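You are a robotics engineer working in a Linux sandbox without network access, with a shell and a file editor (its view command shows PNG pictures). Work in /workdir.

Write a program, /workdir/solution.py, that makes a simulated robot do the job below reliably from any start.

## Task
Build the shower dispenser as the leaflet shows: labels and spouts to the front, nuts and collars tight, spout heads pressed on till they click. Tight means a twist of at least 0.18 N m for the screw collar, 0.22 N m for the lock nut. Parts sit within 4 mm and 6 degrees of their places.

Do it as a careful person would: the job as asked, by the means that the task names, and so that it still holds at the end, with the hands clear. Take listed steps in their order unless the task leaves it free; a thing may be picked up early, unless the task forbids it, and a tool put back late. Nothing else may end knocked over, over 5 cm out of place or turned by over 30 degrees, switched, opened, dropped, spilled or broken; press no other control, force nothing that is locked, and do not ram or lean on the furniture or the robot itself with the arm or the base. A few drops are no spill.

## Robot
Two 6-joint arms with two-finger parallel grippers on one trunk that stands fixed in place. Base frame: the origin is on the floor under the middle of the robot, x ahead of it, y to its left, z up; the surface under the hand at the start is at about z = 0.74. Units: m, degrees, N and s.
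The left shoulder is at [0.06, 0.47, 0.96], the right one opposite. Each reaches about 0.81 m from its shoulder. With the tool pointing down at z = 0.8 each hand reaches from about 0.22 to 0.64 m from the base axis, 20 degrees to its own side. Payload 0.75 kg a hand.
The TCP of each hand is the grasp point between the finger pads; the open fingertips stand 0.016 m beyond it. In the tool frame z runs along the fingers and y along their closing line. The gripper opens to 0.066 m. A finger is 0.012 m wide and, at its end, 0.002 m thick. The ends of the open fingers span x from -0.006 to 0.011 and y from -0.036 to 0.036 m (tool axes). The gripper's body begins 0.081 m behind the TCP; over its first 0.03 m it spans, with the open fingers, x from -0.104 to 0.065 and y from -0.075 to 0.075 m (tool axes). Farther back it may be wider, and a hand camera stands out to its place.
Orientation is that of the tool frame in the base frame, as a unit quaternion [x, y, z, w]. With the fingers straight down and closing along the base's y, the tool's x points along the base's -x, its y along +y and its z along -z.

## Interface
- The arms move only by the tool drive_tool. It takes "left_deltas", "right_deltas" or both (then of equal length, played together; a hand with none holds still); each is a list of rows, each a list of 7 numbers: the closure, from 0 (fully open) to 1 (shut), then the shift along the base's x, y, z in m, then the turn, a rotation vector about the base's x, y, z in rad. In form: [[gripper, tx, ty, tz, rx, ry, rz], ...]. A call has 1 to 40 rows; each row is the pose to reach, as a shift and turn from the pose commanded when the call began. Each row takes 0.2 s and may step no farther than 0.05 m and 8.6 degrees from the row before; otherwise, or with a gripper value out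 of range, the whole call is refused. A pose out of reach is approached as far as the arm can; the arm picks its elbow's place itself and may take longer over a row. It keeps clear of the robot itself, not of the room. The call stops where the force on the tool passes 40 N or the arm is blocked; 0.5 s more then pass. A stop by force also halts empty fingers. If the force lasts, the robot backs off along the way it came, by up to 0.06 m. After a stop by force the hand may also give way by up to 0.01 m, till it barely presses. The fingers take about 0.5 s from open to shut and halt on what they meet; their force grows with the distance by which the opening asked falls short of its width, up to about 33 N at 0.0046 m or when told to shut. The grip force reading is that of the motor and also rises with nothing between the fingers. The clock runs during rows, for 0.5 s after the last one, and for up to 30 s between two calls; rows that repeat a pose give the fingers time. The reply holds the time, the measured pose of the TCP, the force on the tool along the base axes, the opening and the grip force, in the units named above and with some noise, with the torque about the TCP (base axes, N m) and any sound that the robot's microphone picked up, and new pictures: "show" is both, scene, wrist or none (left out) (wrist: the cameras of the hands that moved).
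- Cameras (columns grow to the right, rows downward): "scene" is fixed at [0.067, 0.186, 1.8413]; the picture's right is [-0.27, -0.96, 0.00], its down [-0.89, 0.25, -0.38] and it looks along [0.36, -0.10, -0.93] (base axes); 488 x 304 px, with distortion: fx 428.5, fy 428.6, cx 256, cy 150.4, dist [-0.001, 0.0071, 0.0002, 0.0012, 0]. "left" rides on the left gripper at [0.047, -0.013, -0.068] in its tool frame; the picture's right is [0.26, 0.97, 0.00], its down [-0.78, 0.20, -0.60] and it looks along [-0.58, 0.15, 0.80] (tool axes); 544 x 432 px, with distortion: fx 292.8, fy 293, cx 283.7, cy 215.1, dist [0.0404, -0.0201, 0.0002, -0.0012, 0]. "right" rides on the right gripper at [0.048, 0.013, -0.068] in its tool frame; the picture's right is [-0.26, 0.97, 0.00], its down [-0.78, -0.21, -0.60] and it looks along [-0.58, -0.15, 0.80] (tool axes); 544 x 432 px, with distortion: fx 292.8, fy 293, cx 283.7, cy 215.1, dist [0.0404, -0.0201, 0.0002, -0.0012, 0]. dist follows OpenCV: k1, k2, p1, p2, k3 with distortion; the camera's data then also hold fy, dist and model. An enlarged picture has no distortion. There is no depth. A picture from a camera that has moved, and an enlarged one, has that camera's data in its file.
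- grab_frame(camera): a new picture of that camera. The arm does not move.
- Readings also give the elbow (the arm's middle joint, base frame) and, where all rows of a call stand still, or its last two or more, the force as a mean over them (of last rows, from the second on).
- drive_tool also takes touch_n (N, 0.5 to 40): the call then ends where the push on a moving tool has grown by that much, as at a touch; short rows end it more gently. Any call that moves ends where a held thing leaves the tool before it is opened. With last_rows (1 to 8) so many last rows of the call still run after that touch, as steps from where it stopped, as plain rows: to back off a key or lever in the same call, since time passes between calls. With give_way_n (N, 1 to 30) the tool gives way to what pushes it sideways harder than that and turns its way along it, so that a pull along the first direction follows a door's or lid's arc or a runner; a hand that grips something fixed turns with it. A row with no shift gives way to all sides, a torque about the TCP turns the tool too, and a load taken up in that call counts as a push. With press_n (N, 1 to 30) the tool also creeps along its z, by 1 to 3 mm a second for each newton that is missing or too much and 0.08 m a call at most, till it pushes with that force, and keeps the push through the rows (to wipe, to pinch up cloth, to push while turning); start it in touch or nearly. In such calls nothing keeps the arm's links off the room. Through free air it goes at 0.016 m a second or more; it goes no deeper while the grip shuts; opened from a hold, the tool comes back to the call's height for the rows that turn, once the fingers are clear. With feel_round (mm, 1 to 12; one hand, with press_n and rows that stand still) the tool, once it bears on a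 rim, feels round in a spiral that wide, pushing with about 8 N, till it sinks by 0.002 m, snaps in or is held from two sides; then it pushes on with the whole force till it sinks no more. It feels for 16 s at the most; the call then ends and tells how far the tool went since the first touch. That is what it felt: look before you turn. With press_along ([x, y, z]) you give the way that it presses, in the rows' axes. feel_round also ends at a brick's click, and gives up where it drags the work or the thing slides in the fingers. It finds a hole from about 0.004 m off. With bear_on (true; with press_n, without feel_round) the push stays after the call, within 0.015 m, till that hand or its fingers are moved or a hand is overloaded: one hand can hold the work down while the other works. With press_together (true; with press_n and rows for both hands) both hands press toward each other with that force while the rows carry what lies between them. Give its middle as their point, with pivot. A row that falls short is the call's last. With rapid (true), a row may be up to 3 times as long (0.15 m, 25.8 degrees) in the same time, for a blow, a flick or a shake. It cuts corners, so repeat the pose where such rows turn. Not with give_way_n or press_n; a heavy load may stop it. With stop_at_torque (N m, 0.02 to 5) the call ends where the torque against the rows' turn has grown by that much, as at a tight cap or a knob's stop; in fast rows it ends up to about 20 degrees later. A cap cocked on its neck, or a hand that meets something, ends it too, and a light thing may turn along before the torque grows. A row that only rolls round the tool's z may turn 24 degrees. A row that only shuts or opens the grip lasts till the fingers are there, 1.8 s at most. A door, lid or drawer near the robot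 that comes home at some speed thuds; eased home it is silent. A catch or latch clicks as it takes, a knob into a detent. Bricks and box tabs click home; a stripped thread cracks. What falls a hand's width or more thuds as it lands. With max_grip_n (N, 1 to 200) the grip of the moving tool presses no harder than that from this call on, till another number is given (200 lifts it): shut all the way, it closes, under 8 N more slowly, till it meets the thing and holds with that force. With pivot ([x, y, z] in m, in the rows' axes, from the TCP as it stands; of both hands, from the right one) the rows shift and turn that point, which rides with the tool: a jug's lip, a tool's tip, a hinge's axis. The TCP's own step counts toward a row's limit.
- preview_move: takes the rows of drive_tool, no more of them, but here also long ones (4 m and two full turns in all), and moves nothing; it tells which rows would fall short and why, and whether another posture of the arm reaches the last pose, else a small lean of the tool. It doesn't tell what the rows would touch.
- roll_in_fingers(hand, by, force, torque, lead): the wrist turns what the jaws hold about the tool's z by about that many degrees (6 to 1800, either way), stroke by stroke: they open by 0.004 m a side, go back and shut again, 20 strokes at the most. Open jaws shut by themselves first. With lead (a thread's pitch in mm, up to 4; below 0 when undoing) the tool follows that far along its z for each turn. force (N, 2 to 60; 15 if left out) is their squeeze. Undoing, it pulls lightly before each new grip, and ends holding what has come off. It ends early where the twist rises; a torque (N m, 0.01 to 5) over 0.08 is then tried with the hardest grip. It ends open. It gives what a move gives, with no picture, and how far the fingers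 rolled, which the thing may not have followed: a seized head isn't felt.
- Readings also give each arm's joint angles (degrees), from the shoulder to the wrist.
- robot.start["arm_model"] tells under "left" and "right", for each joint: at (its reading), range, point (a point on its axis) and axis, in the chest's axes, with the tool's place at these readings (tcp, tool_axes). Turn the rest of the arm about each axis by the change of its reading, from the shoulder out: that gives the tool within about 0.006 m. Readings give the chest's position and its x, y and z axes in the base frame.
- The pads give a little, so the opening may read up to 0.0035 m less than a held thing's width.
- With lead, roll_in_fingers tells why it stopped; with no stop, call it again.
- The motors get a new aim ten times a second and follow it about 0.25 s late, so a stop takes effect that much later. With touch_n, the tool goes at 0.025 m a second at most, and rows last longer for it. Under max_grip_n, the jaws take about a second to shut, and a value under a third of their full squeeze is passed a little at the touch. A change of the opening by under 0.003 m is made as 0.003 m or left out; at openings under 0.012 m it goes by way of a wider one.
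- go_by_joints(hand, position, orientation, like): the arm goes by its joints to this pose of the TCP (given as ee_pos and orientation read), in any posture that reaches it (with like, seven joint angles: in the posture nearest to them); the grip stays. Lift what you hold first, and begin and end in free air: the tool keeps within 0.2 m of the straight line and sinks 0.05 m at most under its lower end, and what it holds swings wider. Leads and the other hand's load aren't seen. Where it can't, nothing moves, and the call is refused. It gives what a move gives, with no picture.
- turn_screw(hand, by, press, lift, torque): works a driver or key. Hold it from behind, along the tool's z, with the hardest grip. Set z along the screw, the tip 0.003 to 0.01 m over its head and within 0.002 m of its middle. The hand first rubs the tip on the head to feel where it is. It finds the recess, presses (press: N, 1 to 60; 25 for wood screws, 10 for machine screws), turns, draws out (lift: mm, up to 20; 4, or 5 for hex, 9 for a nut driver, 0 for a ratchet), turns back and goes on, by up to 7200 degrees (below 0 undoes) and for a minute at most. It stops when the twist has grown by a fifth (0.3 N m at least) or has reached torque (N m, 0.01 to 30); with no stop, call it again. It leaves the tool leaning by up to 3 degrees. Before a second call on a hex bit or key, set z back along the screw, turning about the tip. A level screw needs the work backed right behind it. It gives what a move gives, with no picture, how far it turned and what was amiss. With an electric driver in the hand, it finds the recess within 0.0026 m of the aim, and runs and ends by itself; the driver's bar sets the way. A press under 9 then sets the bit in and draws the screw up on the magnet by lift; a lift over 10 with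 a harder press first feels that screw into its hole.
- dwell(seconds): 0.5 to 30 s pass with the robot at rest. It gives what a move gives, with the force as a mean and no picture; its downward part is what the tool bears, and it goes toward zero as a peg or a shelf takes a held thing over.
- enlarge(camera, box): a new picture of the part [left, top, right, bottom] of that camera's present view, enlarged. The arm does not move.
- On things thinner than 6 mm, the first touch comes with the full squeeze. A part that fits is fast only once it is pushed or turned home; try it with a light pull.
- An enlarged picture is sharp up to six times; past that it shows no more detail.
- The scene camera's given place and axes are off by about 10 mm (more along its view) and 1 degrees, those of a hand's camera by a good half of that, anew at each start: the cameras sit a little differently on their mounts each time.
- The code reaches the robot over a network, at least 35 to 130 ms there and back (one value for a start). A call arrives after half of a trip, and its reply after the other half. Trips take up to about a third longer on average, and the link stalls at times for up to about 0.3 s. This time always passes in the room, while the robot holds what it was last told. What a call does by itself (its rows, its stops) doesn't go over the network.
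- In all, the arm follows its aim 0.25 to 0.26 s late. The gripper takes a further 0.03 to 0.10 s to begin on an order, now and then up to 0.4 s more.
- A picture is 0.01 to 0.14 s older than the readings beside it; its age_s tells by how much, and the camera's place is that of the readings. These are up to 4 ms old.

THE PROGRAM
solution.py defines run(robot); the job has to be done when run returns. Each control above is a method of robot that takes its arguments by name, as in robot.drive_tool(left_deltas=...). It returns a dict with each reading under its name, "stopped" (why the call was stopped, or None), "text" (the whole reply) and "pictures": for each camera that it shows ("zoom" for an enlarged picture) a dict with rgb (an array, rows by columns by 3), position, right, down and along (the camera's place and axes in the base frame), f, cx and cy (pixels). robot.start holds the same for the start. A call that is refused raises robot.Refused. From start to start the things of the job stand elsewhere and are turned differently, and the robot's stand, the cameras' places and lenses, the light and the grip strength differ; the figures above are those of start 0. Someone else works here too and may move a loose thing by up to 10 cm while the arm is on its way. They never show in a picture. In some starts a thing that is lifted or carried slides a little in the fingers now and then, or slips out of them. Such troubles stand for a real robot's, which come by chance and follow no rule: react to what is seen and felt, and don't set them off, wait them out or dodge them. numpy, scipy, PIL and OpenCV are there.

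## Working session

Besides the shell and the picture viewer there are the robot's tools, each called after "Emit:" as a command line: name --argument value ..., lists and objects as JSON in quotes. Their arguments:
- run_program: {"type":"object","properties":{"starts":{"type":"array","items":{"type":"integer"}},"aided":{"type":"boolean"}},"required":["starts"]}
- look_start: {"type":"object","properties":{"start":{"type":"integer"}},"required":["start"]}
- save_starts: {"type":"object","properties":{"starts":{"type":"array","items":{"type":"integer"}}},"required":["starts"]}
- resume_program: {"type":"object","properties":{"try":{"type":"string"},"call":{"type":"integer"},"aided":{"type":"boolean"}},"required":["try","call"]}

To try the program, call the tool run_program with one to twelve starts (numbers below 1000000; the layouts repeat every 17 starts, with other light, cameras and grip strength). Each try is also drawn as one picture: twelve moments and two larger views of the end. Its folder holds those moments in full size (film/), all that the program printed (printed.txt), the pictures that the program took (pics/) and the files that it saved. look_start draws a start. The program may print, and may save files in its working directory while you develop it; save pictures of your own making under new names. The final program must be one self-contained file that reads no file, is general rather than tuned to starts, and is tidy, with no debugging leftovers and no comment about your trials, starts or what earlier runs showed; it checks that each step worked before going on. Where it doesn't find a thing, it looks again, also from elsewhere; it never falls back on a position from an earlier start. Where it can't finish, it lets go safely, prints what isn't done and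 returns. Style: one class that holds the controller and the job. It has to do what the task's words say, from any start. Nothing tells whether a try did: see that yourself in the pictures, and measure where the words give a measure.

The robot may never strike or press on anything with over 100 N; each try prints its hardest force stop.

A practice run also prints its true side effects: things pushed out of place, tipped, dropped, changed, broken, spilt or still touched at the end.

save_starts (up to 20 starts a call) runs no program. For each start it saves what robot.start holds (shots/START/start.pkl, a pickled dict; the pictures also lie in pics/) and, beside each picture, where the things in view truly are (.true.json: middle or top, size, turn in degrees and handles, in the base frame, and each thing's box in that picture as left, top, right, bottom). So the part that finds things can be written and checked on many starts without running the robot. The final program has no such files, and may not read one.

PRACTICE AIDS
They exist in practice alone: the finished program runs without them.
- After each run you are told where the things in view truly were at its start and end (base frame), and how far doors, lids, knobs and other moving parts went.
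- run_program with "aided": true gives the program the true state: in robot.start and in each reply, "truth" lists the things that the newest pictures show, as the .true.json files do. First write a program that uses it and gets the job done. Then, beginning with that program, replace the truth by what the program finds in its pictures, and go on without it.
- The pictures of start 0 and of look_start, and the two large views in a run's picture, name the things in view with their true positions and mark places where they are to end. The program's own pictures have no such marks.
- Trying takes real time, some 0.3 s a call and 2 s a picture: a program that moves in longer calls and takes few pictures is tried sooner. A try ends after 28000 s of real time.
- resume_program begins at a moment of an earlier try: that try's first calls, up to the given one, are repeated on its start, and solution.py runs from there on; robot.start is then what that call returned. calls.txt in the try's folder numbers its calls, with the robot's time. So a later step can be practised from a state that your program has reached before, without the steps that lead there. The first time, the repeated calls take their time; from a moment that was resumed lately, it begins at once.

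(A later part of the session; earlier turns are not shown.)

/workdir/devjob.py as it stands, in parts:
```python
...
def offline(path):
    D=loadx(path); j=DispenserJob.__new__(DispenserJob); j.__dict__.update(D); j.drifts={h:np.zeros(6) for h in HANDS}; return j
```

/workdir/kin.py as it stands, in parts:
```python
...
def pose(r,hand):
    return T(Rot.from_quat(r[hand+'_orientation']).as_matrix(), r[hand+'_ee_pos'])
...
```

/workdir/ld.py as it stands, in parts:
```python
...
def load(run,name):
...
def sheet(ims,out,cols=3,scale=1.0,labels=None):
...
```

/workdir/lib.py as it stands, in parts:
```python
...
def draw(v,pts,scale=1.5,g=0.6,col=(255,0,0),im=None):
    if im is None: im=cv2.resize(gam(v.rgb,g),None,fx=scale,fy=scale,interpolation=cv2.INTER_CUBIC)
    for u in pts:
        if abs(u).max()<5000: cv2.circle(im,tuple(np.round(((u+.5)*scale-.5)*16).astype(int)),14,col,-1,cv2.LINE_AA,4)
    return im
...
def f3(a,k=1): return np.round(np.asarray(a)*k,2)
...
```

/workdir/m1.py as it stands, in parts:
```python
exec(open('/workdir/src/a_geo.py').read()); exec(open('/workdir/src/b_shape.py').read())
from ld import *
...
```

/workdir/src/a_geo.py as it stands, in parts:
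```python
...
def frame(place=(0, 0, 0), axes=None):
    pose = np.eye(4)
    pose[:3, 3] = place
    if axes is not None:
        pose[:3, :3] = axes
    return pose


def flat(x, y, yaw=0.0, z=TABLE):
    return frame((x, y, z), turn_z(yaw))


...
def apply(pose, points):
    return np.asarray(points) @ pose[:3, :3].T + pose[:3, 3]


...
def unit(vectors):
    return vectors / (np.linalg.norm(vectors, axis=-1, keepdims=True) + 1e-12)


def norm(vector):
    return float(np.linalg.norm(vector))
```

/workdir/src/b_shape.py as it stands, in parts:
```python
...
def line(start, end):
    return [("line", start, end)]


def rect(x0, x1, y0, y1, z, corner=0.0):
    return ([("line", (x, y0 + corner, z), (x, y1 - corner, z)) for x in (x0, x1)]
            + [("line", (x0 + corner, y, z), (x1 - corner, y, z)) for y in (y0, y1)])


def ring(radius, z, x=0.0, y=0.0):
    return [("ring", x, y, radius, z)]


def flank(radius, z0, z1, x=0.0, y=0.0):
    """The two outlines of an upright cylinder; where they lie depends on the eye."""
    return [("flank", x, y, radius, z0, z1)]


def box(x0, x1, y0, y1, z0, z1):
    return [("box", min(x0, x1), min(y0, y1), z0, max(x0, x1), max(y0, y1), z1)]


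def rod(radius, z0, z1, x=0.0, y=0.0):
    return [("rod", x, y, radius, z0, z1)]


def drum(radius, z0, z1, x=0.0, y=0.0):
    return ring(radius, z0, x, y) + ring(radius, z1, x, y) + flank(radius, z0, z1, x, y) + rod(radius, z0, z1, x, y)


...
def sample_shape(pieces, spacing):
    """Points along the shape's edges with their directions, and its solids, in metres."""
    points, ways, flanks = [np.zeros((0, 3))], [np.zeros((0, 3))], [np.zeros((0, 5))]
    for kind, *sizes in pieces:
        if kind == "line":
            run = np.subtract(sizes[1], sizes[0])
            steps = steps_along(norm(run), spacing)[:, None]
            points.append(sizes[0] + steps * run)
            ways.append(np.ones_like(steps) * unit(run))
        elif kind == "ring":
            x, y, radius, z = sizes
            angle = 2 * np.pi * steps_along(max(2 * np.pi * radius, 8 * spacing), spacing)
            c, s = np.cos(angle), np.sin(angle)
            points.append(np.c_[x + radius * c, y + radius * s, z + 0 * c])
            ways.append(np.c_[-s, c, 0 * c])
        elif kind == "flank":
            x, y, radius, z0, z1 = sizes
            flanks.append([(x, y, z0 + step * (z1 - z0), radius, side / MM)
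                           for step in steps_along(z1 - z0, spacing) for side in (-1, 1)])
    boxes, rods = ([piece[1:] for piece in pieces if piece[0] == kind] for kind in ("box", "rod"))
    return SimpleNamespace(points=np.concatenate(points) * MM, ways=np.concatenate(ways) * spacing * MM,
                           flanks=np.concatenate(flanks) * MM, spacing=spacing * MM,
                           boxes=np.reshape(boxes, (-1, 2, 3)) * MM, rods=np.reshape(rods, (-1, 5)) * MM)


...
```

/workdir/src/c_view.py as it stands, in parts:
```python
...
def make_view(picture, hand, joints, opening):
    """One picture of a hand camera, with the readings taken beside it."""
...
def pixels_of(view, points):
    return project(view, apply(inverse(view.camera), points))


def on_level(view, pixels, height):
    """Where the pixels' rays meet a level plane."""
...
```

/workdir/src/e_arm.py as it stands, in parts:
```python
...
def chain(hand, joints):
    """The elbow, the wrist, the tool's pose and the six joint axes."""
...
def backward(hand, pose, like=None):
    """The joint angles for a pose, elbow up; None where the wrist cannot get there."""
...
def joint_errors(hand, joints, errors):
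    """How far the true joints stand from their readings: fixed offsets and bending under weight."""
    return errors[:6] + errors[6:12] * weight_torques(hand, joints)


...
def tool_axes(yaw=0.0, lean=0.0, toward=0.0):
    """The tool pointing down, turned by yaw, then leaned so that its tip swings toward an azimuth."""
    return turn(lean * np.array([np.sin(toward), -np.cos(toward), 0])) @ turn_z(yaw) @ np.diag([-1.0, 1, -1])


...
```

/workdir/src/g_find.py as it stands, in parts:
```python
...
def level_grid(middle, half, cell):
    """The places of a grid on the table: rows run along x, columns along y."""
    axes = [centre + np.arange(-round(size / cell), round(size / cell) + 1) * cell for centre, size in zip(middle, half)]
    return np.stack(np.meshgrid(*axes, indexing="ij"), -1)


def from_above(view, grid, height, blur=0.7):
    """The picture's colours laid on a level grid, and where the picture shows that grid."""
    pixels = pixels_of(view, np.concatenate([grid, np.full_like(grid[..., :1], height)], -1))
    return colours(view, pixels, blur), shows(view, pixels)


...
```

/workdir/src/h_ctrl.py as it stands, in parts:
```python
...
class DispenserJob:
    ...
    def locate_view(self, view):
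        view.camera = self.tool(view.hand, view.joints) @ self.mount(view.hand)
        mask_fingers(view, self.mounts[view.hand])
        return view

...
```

View /workdir/v/a.png

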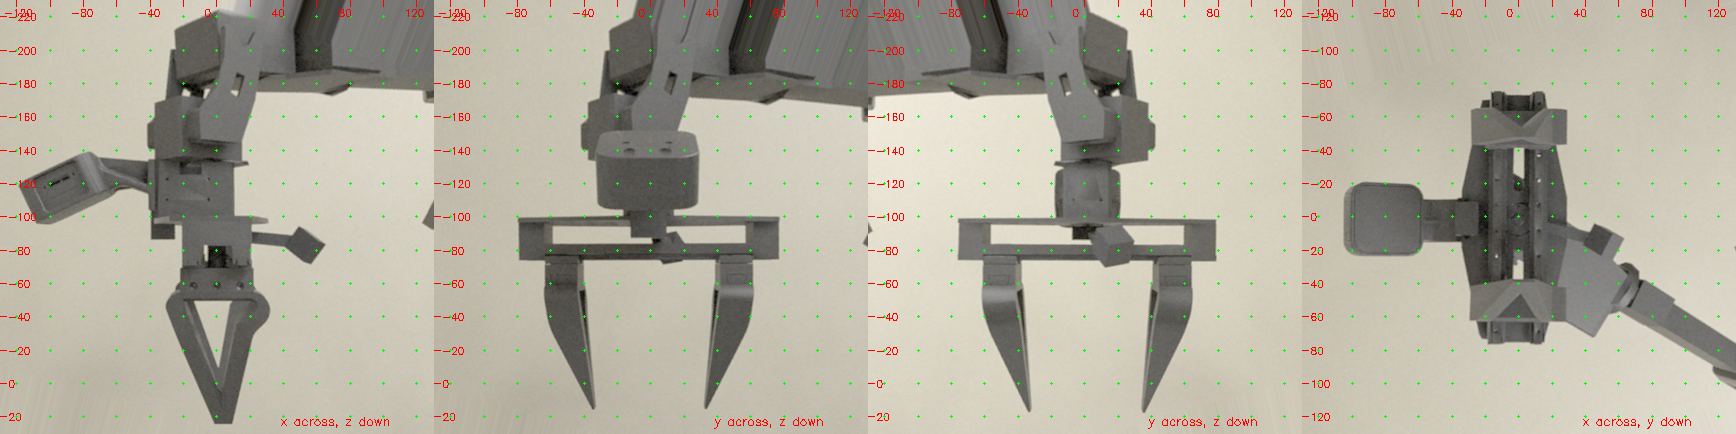

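View /workdir/v/b.png

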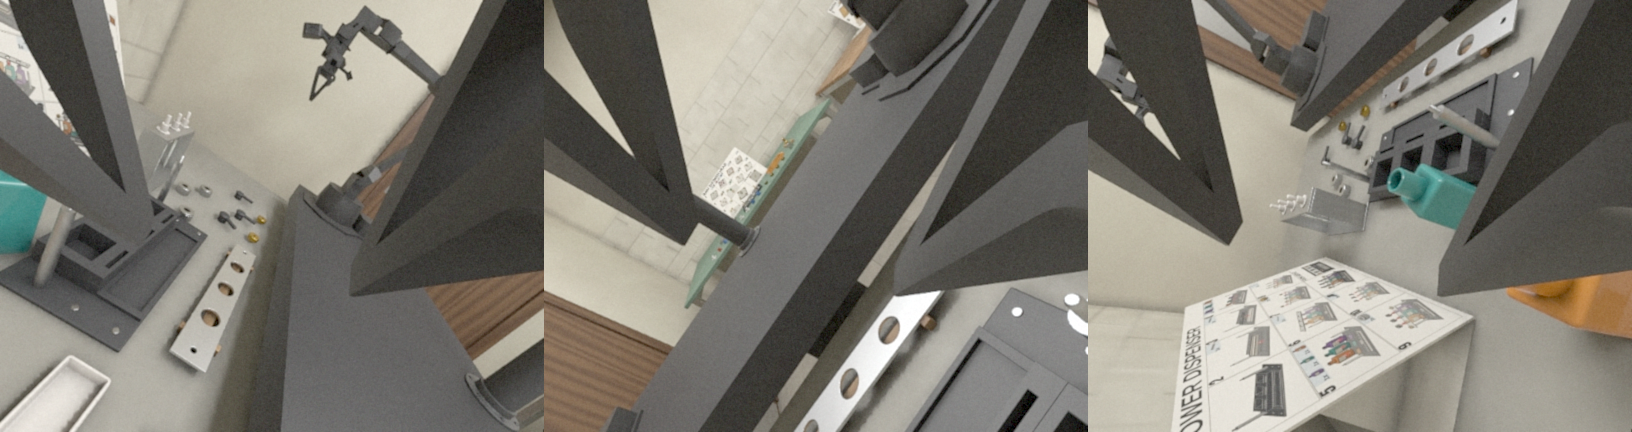

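```bash
cd /workdir; cat > m14.py <<'E'
exec(open('/workdir/devjob.py').read())
j=offline('runs/009_start0'); V=[j.locate_view(v) for v in j.views[-3:]]
fl=lambda u,v:[543-u,431-v]
print('leaflet foot',f3(on_level(V[2],[fl(238,258),fl(386,315)],.74),1e3))
def ray(v,p):
    e=v.camera[:3,3]; q=on_level(v,fl(*p),.5); return e,q-e
def plane(v,a,b):
    e,r=ray(v,a); _,s=ray(v,b); n=unit(np.cross(r,s)); return n,n@e
for name,A,B in (('top',((289,200),(282,430)),((405,85),(125,430))),('bottom',((274,215),(250,430)),((470,85),(190,430)))):
    (n1,d1),(n2,d2)=plane(V[0],*A),plane(V[1],*B); print(name,f3(n1),f3(n2),f3(np.linalg.solve([n1,n2,[0,1,0]],[d1,d2,0.0]),1e3))
E
python m14.py; sed -n 1,200p exp.py | grep -n "def " 
```

```text
leaflet foot [[ 591.92 -272.74  740.  ]
 [ 627.5   146.96  740.  ]]
top [ 0.84  0.03 -0.54] [-0.4   0.08  0.92] [202.57   0.   867.91]
bottom [ 0.89  0.05 -0.46] [-0.54  0.08  0.84] [197.36   0.   801.05]
4:    def __init__(s,robot):
12:    def take(s,r):
15:    def rows(s,h,path):
22:    def path(s,h,q1,n=None):
27:    def go(s,goals,hold=1,**kw):
35:    def keep(s,h,p,tag=''):
37:    def pic(s,h,tag=''):
39:    def zoom(s,h,box,tag='z'):
41:    def save(s): pickle.dump(dict(views=[pack(v) for v in s.views],given=s.given,log=s.log),open('x.pkl','wb'))
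42:def loadx(path):
```

```bash
cd /workdir; cat > m15.py <<'E'
exec(open('/workdir/devjob.py').read())
j=offline('runs/009_start0'); V=[j.locate_view(v) for v in j.views[-3:]]; ims=[]
for v in V:
    im=None
    for (x,z),c in (((.17,.833),(255,0,0)),((.2,.868),(0,255,0)),((.17,.78),(0,0,255)),((.2,.80),(255,255,0))):
        im=draw(v,pixels_of(v,np.array([(x,y,z) for y in np.arange(-.6,.3,.02)])),1,.6,c,im)
    ims.append(im[::-1,::-1])
sheet(ims,'v/b.png',cols=3,scale=.8)
ims=[]
for s in range(17):
    st=pickle.load(open(f'shots/{s}/start.pkl','rb')); p=st['pictures']['scene']; v=make_view(p,'s',None,.066); v.camera=frame(p['position'],np.c_[p['right'],p['down'],p['along']])
    G=level_grid((.6,0),(.28,.6),.004); im=gam(from_above(v,G,.74)[0].clip(0,255),.8).copy()
    for x in (.5,.6,.7,.8): cv2.line(im,(0,int((x-.32)/.004)),(5,int((x-.32)/.004)),(255,0,0))
    ims.append(im[::-1,::-1])
sheet(ims,'v/a.png',cols=5,labels=range(17))
E
python m15.py
```

```text
(no output)
```

View /workdir/v/a.png

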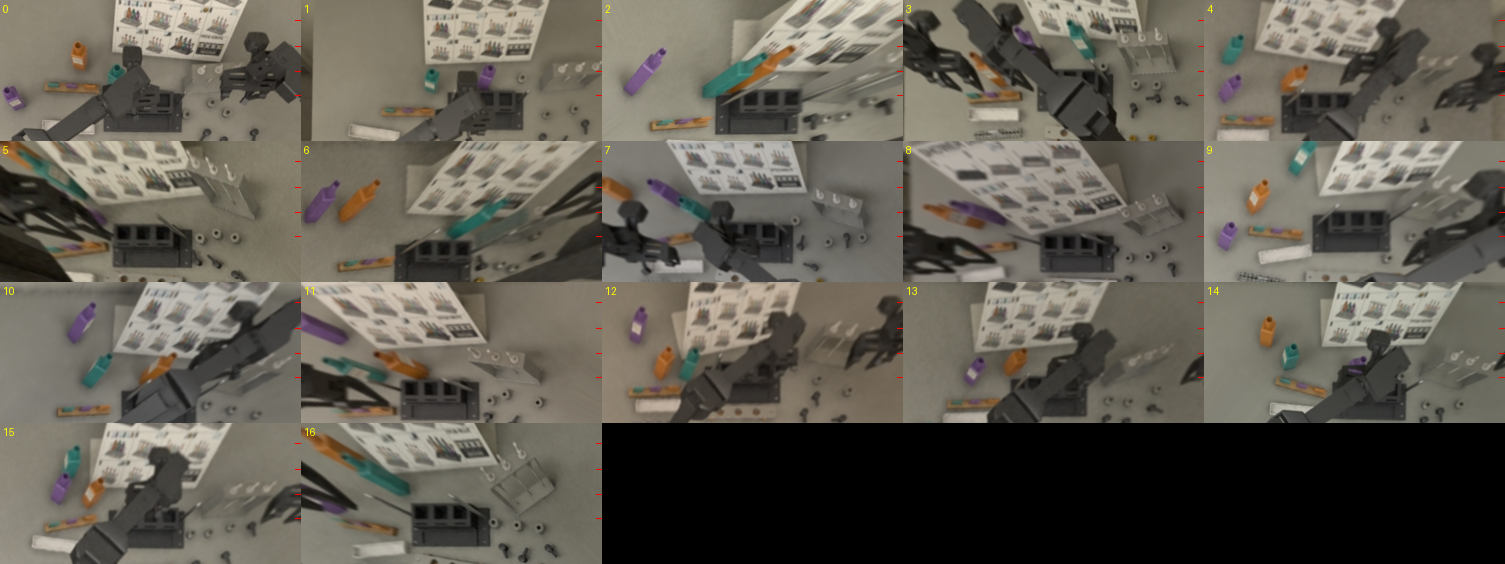

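View /workdir/v/b.png

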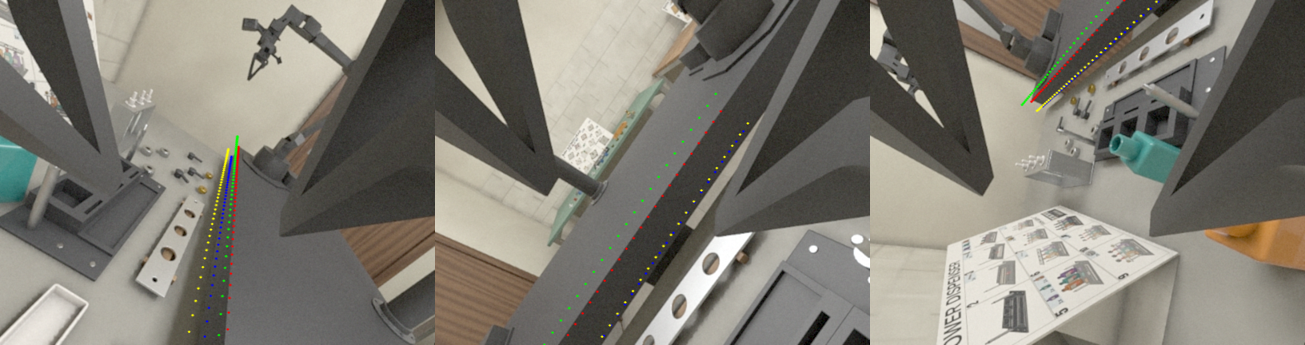

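```bash
cd /workdir; cat > src/f_parts.py <<'E'
# ---------------------------------------------------------------- the parts, in millimetres
# Every part stands on z = 0 with its front toward -x.

POCKETS = (72, 0, -72)
POSTS = (132, -132)
PRODUCTS = ("shampoo", "conditioner", "body wash")


def base_pieces():
    pieces = rect(-112, 38, -152, 152, 6) + rect(-112, 38, -152, 152, 0.5) + box(-112, 38, -152, 152, 0, 6)
    pieces += rect(-50, 34, -110, 110, 36) + box(-50, -25, -110, 110, 0, 36) + box(25, 34, -110, 110, 0, 36)
    pieces += rect(-104.5, -55.7, -101.5, 101.5, 12) + rect(-104.5, -55.7, -101.5, 101.5, 6)
    pieces += box(-111, -104.5, -109.5, 109.5, 0, 12) + box(-55.7, -50, -109.5, 109.5, 0, 12)
    for s in (-1, 1):
        pieces += line((-111, s * 109.5, 12), (-50, s * 109.5, 12)) + box(-111, -50, s * 101.5, s * 109.5, 0, 12)
        pieces += box(-25, 25, s * 25, s * 47, 0, 36) + box(-25, 25, s * 97, s * 110, 0, 36)
        pieces += ring(3.5, 7.5, -95.2, s * 135) + ring(3.5, 7.5, -45.2, s * 135)
        pieces += drum(6.9, 6, 112.3, 0, s * 132) + drum(2.6, 112.3, 125.3, 0, s * 132)
    for y in POCKETS:
        pieces += rect(-24.9, 24.9, y - 24.9, y + 24.9, 36) + rect(-24.9, 24.9, y - 24.9, y + 24.9, 6.5)
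        pieces += rect(-45, -39, y - 21.4, y + 21.4, 36)
    return pieces


def pan_pieces():
    pieces = rect(-23, 23, -100, 100, 18, 4) + rect(-20.5, 20.5, -97.5, 97.5, 18, 3) + rect(-23, 23, -100, 100, 0.5, 4)
    for s in (-1, 1):
        pieces += box(s * 20.5, s * 23, -100, 100, 0, 18) + box(-23, 23, s * 97.5, s * 100, 0, 18)
    return pieces + box(-23, 23, -100, 100, 0, 2)


def grid_pieces():
    pieces = rect(-17.5, 17.5, -94, 94, 10) + box(-17.5, 17.5, -94, 94, 0, 10)
    pieces += rect(-2, 2, -19, 19, 28) + box(-2, 2, -19, 19, 0, 28)
    for s in (-1, 1):
        pieces += line((0, s * 19, 11), (0, s * 19, 27))
        for y in np.arange(-5, 6) * 15.4:
            pieces += line((-6, y + s * 1.95, 10), (6, y + s * 1.95, 10))
    return pieces


def sign_pieces():
    pieces = rect(-2.4, 2.4, -20.5, 20.5, 34) + rect(-2.4, 2.4, -20.5, 20.5, 0) + box(-2.4, 2.4, -20.5, 20.5, 0, 34)
    for x, y in itertools.product((-2.4, 2.4), (-20.5, 20.5)):
        pieces += line((x, y, 0), (x, y, 34))
    return pieces


def flask_pieces():
    pieces = ring(12.8, 131) + ring(9.5, 131) + flank(12.8, 105, 131) + rod(12.8, 0, 131)
    pieces += rect(-23.8, 23.8, -23.8, 23.8, 1, 5) + rect(-21.7, 21.7, -21.7, 21.7, 102, 4)
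    pieces += box(-24, 24, -19, 19, 0, 101) + box(-19, 19, -24, 24, 0, 101)
    for x, y in itertools.product((-19, 19), repeat=2):
        pieces += flank(5, 3, 99, x, y) + rod(5, 0, 101, x, y)
    return pieces


def yoke_pieces():
    pieces = rect(-24, 24, -148, 148, 4, 3) + box(-24, 24, -148, 148, 0, 4)
    for y in POCKETS:
        pieces += ring(15.1, 4, 0, y)
    return pieces + ring(4, 4, 0, POSTS[0]) + ring(4, 4, 0, POSTS[1])


def nut_pieces():
    return ring(13.2, 17.5) + ring(3.3, 17.5) + flank(13.7, 7, 16) + rod(13.7, 6, 17) + rod(7, 0, 6)


def pump_pieces():
    pieces = drum(4, 134.5, 152) + drum(7, 121.5, 134.5) + drum(12.9, 118.6, 121.5)
    return pieces + flank(8, 100, 118) + rod(8, 90, 118) + flank(2.4, 1, 70) + rod(2.4, 0, 90)


def collar_pieces():
    return ring(16.5, 18.3) + ring(7.6, 18.3) + flank(17, 1, 16) + ring(17, 0.3) + rod(17, 0, 17.5)


def head_pieces():
    pieces = ring(13.5, 19) + rod(13.5, 15, 19) + ring(11.4, 0.3) + flank(11.4, 0, 9) + rod(11.4, 0, 19)
    for y, z in itertools.product((-4.85, 4.85), (13.4, 18.6)):
        pieces += line((-14, y, z), (-46, y, z))
    return pieces + line((-46, -4, 18.6), (-46, 4, 18.6)) + box(-46, 0, -4.85, 4.85, 13.4, 18.6)


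def grip(point, width, azimuths=range(0, 360, 15), depth=9, cost=0.0):
    """A way to hold a part: where the pads meet it, how far from the TCP, and the tool's yaws on it."""
    return SimpleNamespace(point=np.array(point) * MM, width=width * MM, azimuths=azimuths, depth=depth * MM, cost=cost)


def kind(name, pieces, spacing, period, grips):
    """A sort of part; period is the turn, in degrees, after which it looks and fits the same."""
    return SimpleNamespace(name=name, shape=sample_shape(pieces, spacing), period=period, grips=grips)


ACROSS, ALONG = (90, 270), (0, 180)
BASE = sample_shape(base_pieces(), 4)
PAN = kind("drip pan", pan_pieces(), 4, 180, [grip((x, 0, 12), 2.5, ACROSS) for x in (-21.75, 21.75)])
GRID = kind("drip grid", grid_pieces(), 3, 180, [grip((0, 0, 22), 4, ACROSS)])
SIGN = kind("sign", sign_pieces(), 1.5, 180, [grip((0, 0, 26), 4.8, ACROSS), grip((0, 0, 26), 41, ALONG, cost=0.5)])
FLASK = kind("flask", flask_pieces(), 3, 360, [grip((0, 0, 119), 25.6)])
YOKE = kind("locking yoke", yoke_pieces(), 4, 180, [grip((0, 0, 2), 48, ACROSS, depth=11)])
NUT = kind("lock nut", nut_pieces(), 1.5, 15, [grip((0, 0, 12), 27.4)])
PUMP = kind("pump insert", pump_pieces(), 1.5, 15, [grip((0, 0, 131), 14, depth=11)])
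COLLAR = kind("screw collar", collar_pieces(), 1.5, 15, [grip((0, 0, 12), 34)])
HEAD = kind("spout head", head_pieces(), 1.5, 360, [grip((0, 0, 15), 27)])
SIGN_RACK = sample_shape(box(-15.5, 15.5, -112, 112, 0, 14), 4)
PUMP_RACK = sample_shape(box(-24, 24, -90, 90, 123, 126.6) + box(-30, 30, -90, 90, 0, 6)
                         + box(-24, 24, -90, -84, 0, 126) + box(-24, 24, 84, 90, 0, 126), 4)
YOKE_RESTS = sample_shape(box(-34, 34, -120, -85, 0, 12) + box(-34, 34, 85, 120, 0, 12), 4)
PLATFORM = sample_shape(box(-200, 170, -620, 620, 30, 93) + rod(60, 0, 900) + rod(90, 93, 270, 60, 470)
                        + rod(90, 93, 270, 60, -470), 4)


def thing(name, shape, pose, sort=None):
    """Something in the room; a part also has a sort, and a hold while a hand has it."""
    return SimpleNamespace(name=name, shape=shape, pose=pose, sort=sort, hold=None, home=False)


def grasp_pose(way, azimuth, lean):
    """The tool's pose in the part's frame; a lean above zero puts the camera on the lower side."""
    axes = tool_axes(azimuth * DEG, lean * DEG, azimuth * DEG)
    return frame(way.point - axes @ (3 * MM, 0, way.depth), axes)
E
cat > src/f_room.py <<'E'
# ---------------------------------------------------------------- keeping clear

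def capsule(start, end, first, last=None):
    """Balls (x, y, z, radius), in metres, along a stretch given in millimetres."""
    start, end = np.r_[start, first], np.r_[end, first if last is None else last]
    balls, share = [], 0.0
    while share < 1:
        balls.append(start + share * (end - start))
        share += max(3, 1.1 * balls[-1][3]) / max(norm((end - start)[:3]), 1)
    return np.array(balls + [end]) * MM


FINGER_BALLS = np.r_[capsule((8.5, 1, 15), (18, 15, -42), 1, 13), capsule((0.5, 1, 15), (-17, 15, -48), 1, 13),
                     capsule((4.5, 1, 15), (0, 15, -45), 1, 13), capsule((-10, 17, -62), (10, 17, -62), 15)]
BODY_BALLS = np.r_[capsule((-9, -62, -85), (-9, 62, -85), 21), capsule((9, -62, -85), (9, 62, -85), 21),
                   capsule((-14, 0, -108), (-52, 0, -122), 32, 19), capsule((-92, 0, -114), (-76, 0, -121), 32),
                   capsule((51, -12, -83), (51, 12, -83), 18), capsule((0, 0, -145), (0, 0, -200), 45)]


def arm_balls(hand, joints, opening):
    """Balls that cover the fingers, the gripper and the forearm at these true joint angles."""
    elbow, wrist, tool, _ = chain(hand, joints)
    finger = FINGER_BALLS + (0, opening / 2, 0, 0)
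    balls = np.r_[finger, finger * (1, -1, 1, 1), BODY_BALLS]
    balls[:, :3] = apply(tool, balls[:, :3])
    return np.r_[balls, np.c_[np.linspace(wrist, elbow, 8), np.full(8, 0.045)]]


def shape_balls(shape, pose):
    """Small balls over a part's outline."""
    points = np.r_[shape.points[::2], shape.flanks[::4, :3]]
    return np.c_[apply(pose, points), np.r_[np.zeros(len(shape.points[::2])), shape.flanks[::4, 3]]]


def distances(shape, points):
    """How far points in the shape's frame lie outside its solids."""
    boxes, rods, points = shape.boxes, shape.rods, points[:, None]
    beyond = np.maximum(boxes[:, 0] - points, points - boxes[:, 1])
    radial = np.linalg.norm(points[..., :2] - rods[:, :2], axis=-1) - rods[:, 2]
    axial = np.maximum(rods[:, 3] - points[..., 2], points[..., 2] - rods[:, 4])
    beyond = np.concatenate([beyond, np.stack([radial, axial, np.full_like(axial, -1)], -1)], 1)
    return (np.linalg.norm(np.maximum(beyond, 0), axis=-1) + np.minimum(beyond.max(-1), 0)).min(1)


def clearance(balls, things, enough=0.03):
    """The least room between the balls and the things or the table, up to enough."""
    room = min(enough, (balls[:, 2] - balls[:, 3]).min() - TABLE)
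    for one in things:
        local = (balls[:, :3] - one.pose[:3, 3]) @ one.pose[:3, :3]
        near = np.maximum(one.shape.low - local, local - one.shape.high).max(1) < balls[:, 3] + max(room, 0)
        if near.any():
            room = min(room, (distances(one.shape, local[near]) - balls[near, 3]).min())
    return room
E
python - <<'E'
import re
p='/workdir/src/b_shape.py'; s=open(p).read()
s=s.replace('''    boxes, rods = ([piece[1:] for piece in pieces if piece[0] == kind] for kind in ("box", "rod"))
    return SimpleNamespace(points=np.concatenate(points) * MM, ways=np.concatenate(ways) * spacing * MM,
                           flanks=np.concatenate(flanks) * MM, spacing=spacing * MM,
                           boxes=np.reshape(boxes, (-1, 2, 3)) * MM, rods=np.reshape(rods, (-1, 5)) * MM)
''','''    boxes, rods = ([piece[1:] for piece in pieces if piece[0] == form] for form in ("box", "rod"))
    bounds = boxes + [(x - radius, y - radius, z0, x + radius, y + radius, z1) for x, y, radius, z0, z1 in rods]
    corners = np.concatenate(points + [np.reshape(bounds, (-1, 3))]) * MM
    return SimpleNamespace(points=np.concatenate(points) * MM, ways=np.concatenate(ways) * spacing * MM,
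                           flanks=np.concatenate(flanks) * MM, spacing=spacing * MM,
                           boxes=np.reshape(boxes, (-1, 2, 3)) * MM, rods=np.reshape(rods, (-1, 5)) * MM,
                           low=corners.min(0), high=corners.max(0))
''').replace('for kind, *sizes in pieces','for form, *sizes in pieces').replace('if kind ==','if form ==')
open(p,'w').write(s)
E
cat > t11.py <<'E'
exec(open('/workdir/devjob.py').read())
print(len(FINGER_BALLS),len(BODY_BALLS))
q=backward('left',frame((.45,.2,.9),tool_axes())); T=[thing('b',BASE,flat(.45,.2))]+[thing('f',FLASK.shape,flat(.45,.2+k*.07)) for k in range(12)]
for f in (lambda:backward('left',frame((.45,.2,.9),tool_axes())),lambda:chain('left',q),lambda:joint_errors('left',q,np.zeros(18)),lambda:arm_balls('left',q,.03),lambda:clearance(arm_balls('left',q,.03),T)):
    t=time.time(); [f() for _ in range(200)]; print(round((time.time()-t)*5,3),'ms')
E
python t11.py
```

```text
41 25
0.042 ms
0.034 ms
0.053 ms
0.069 ms
0.416 ms
```

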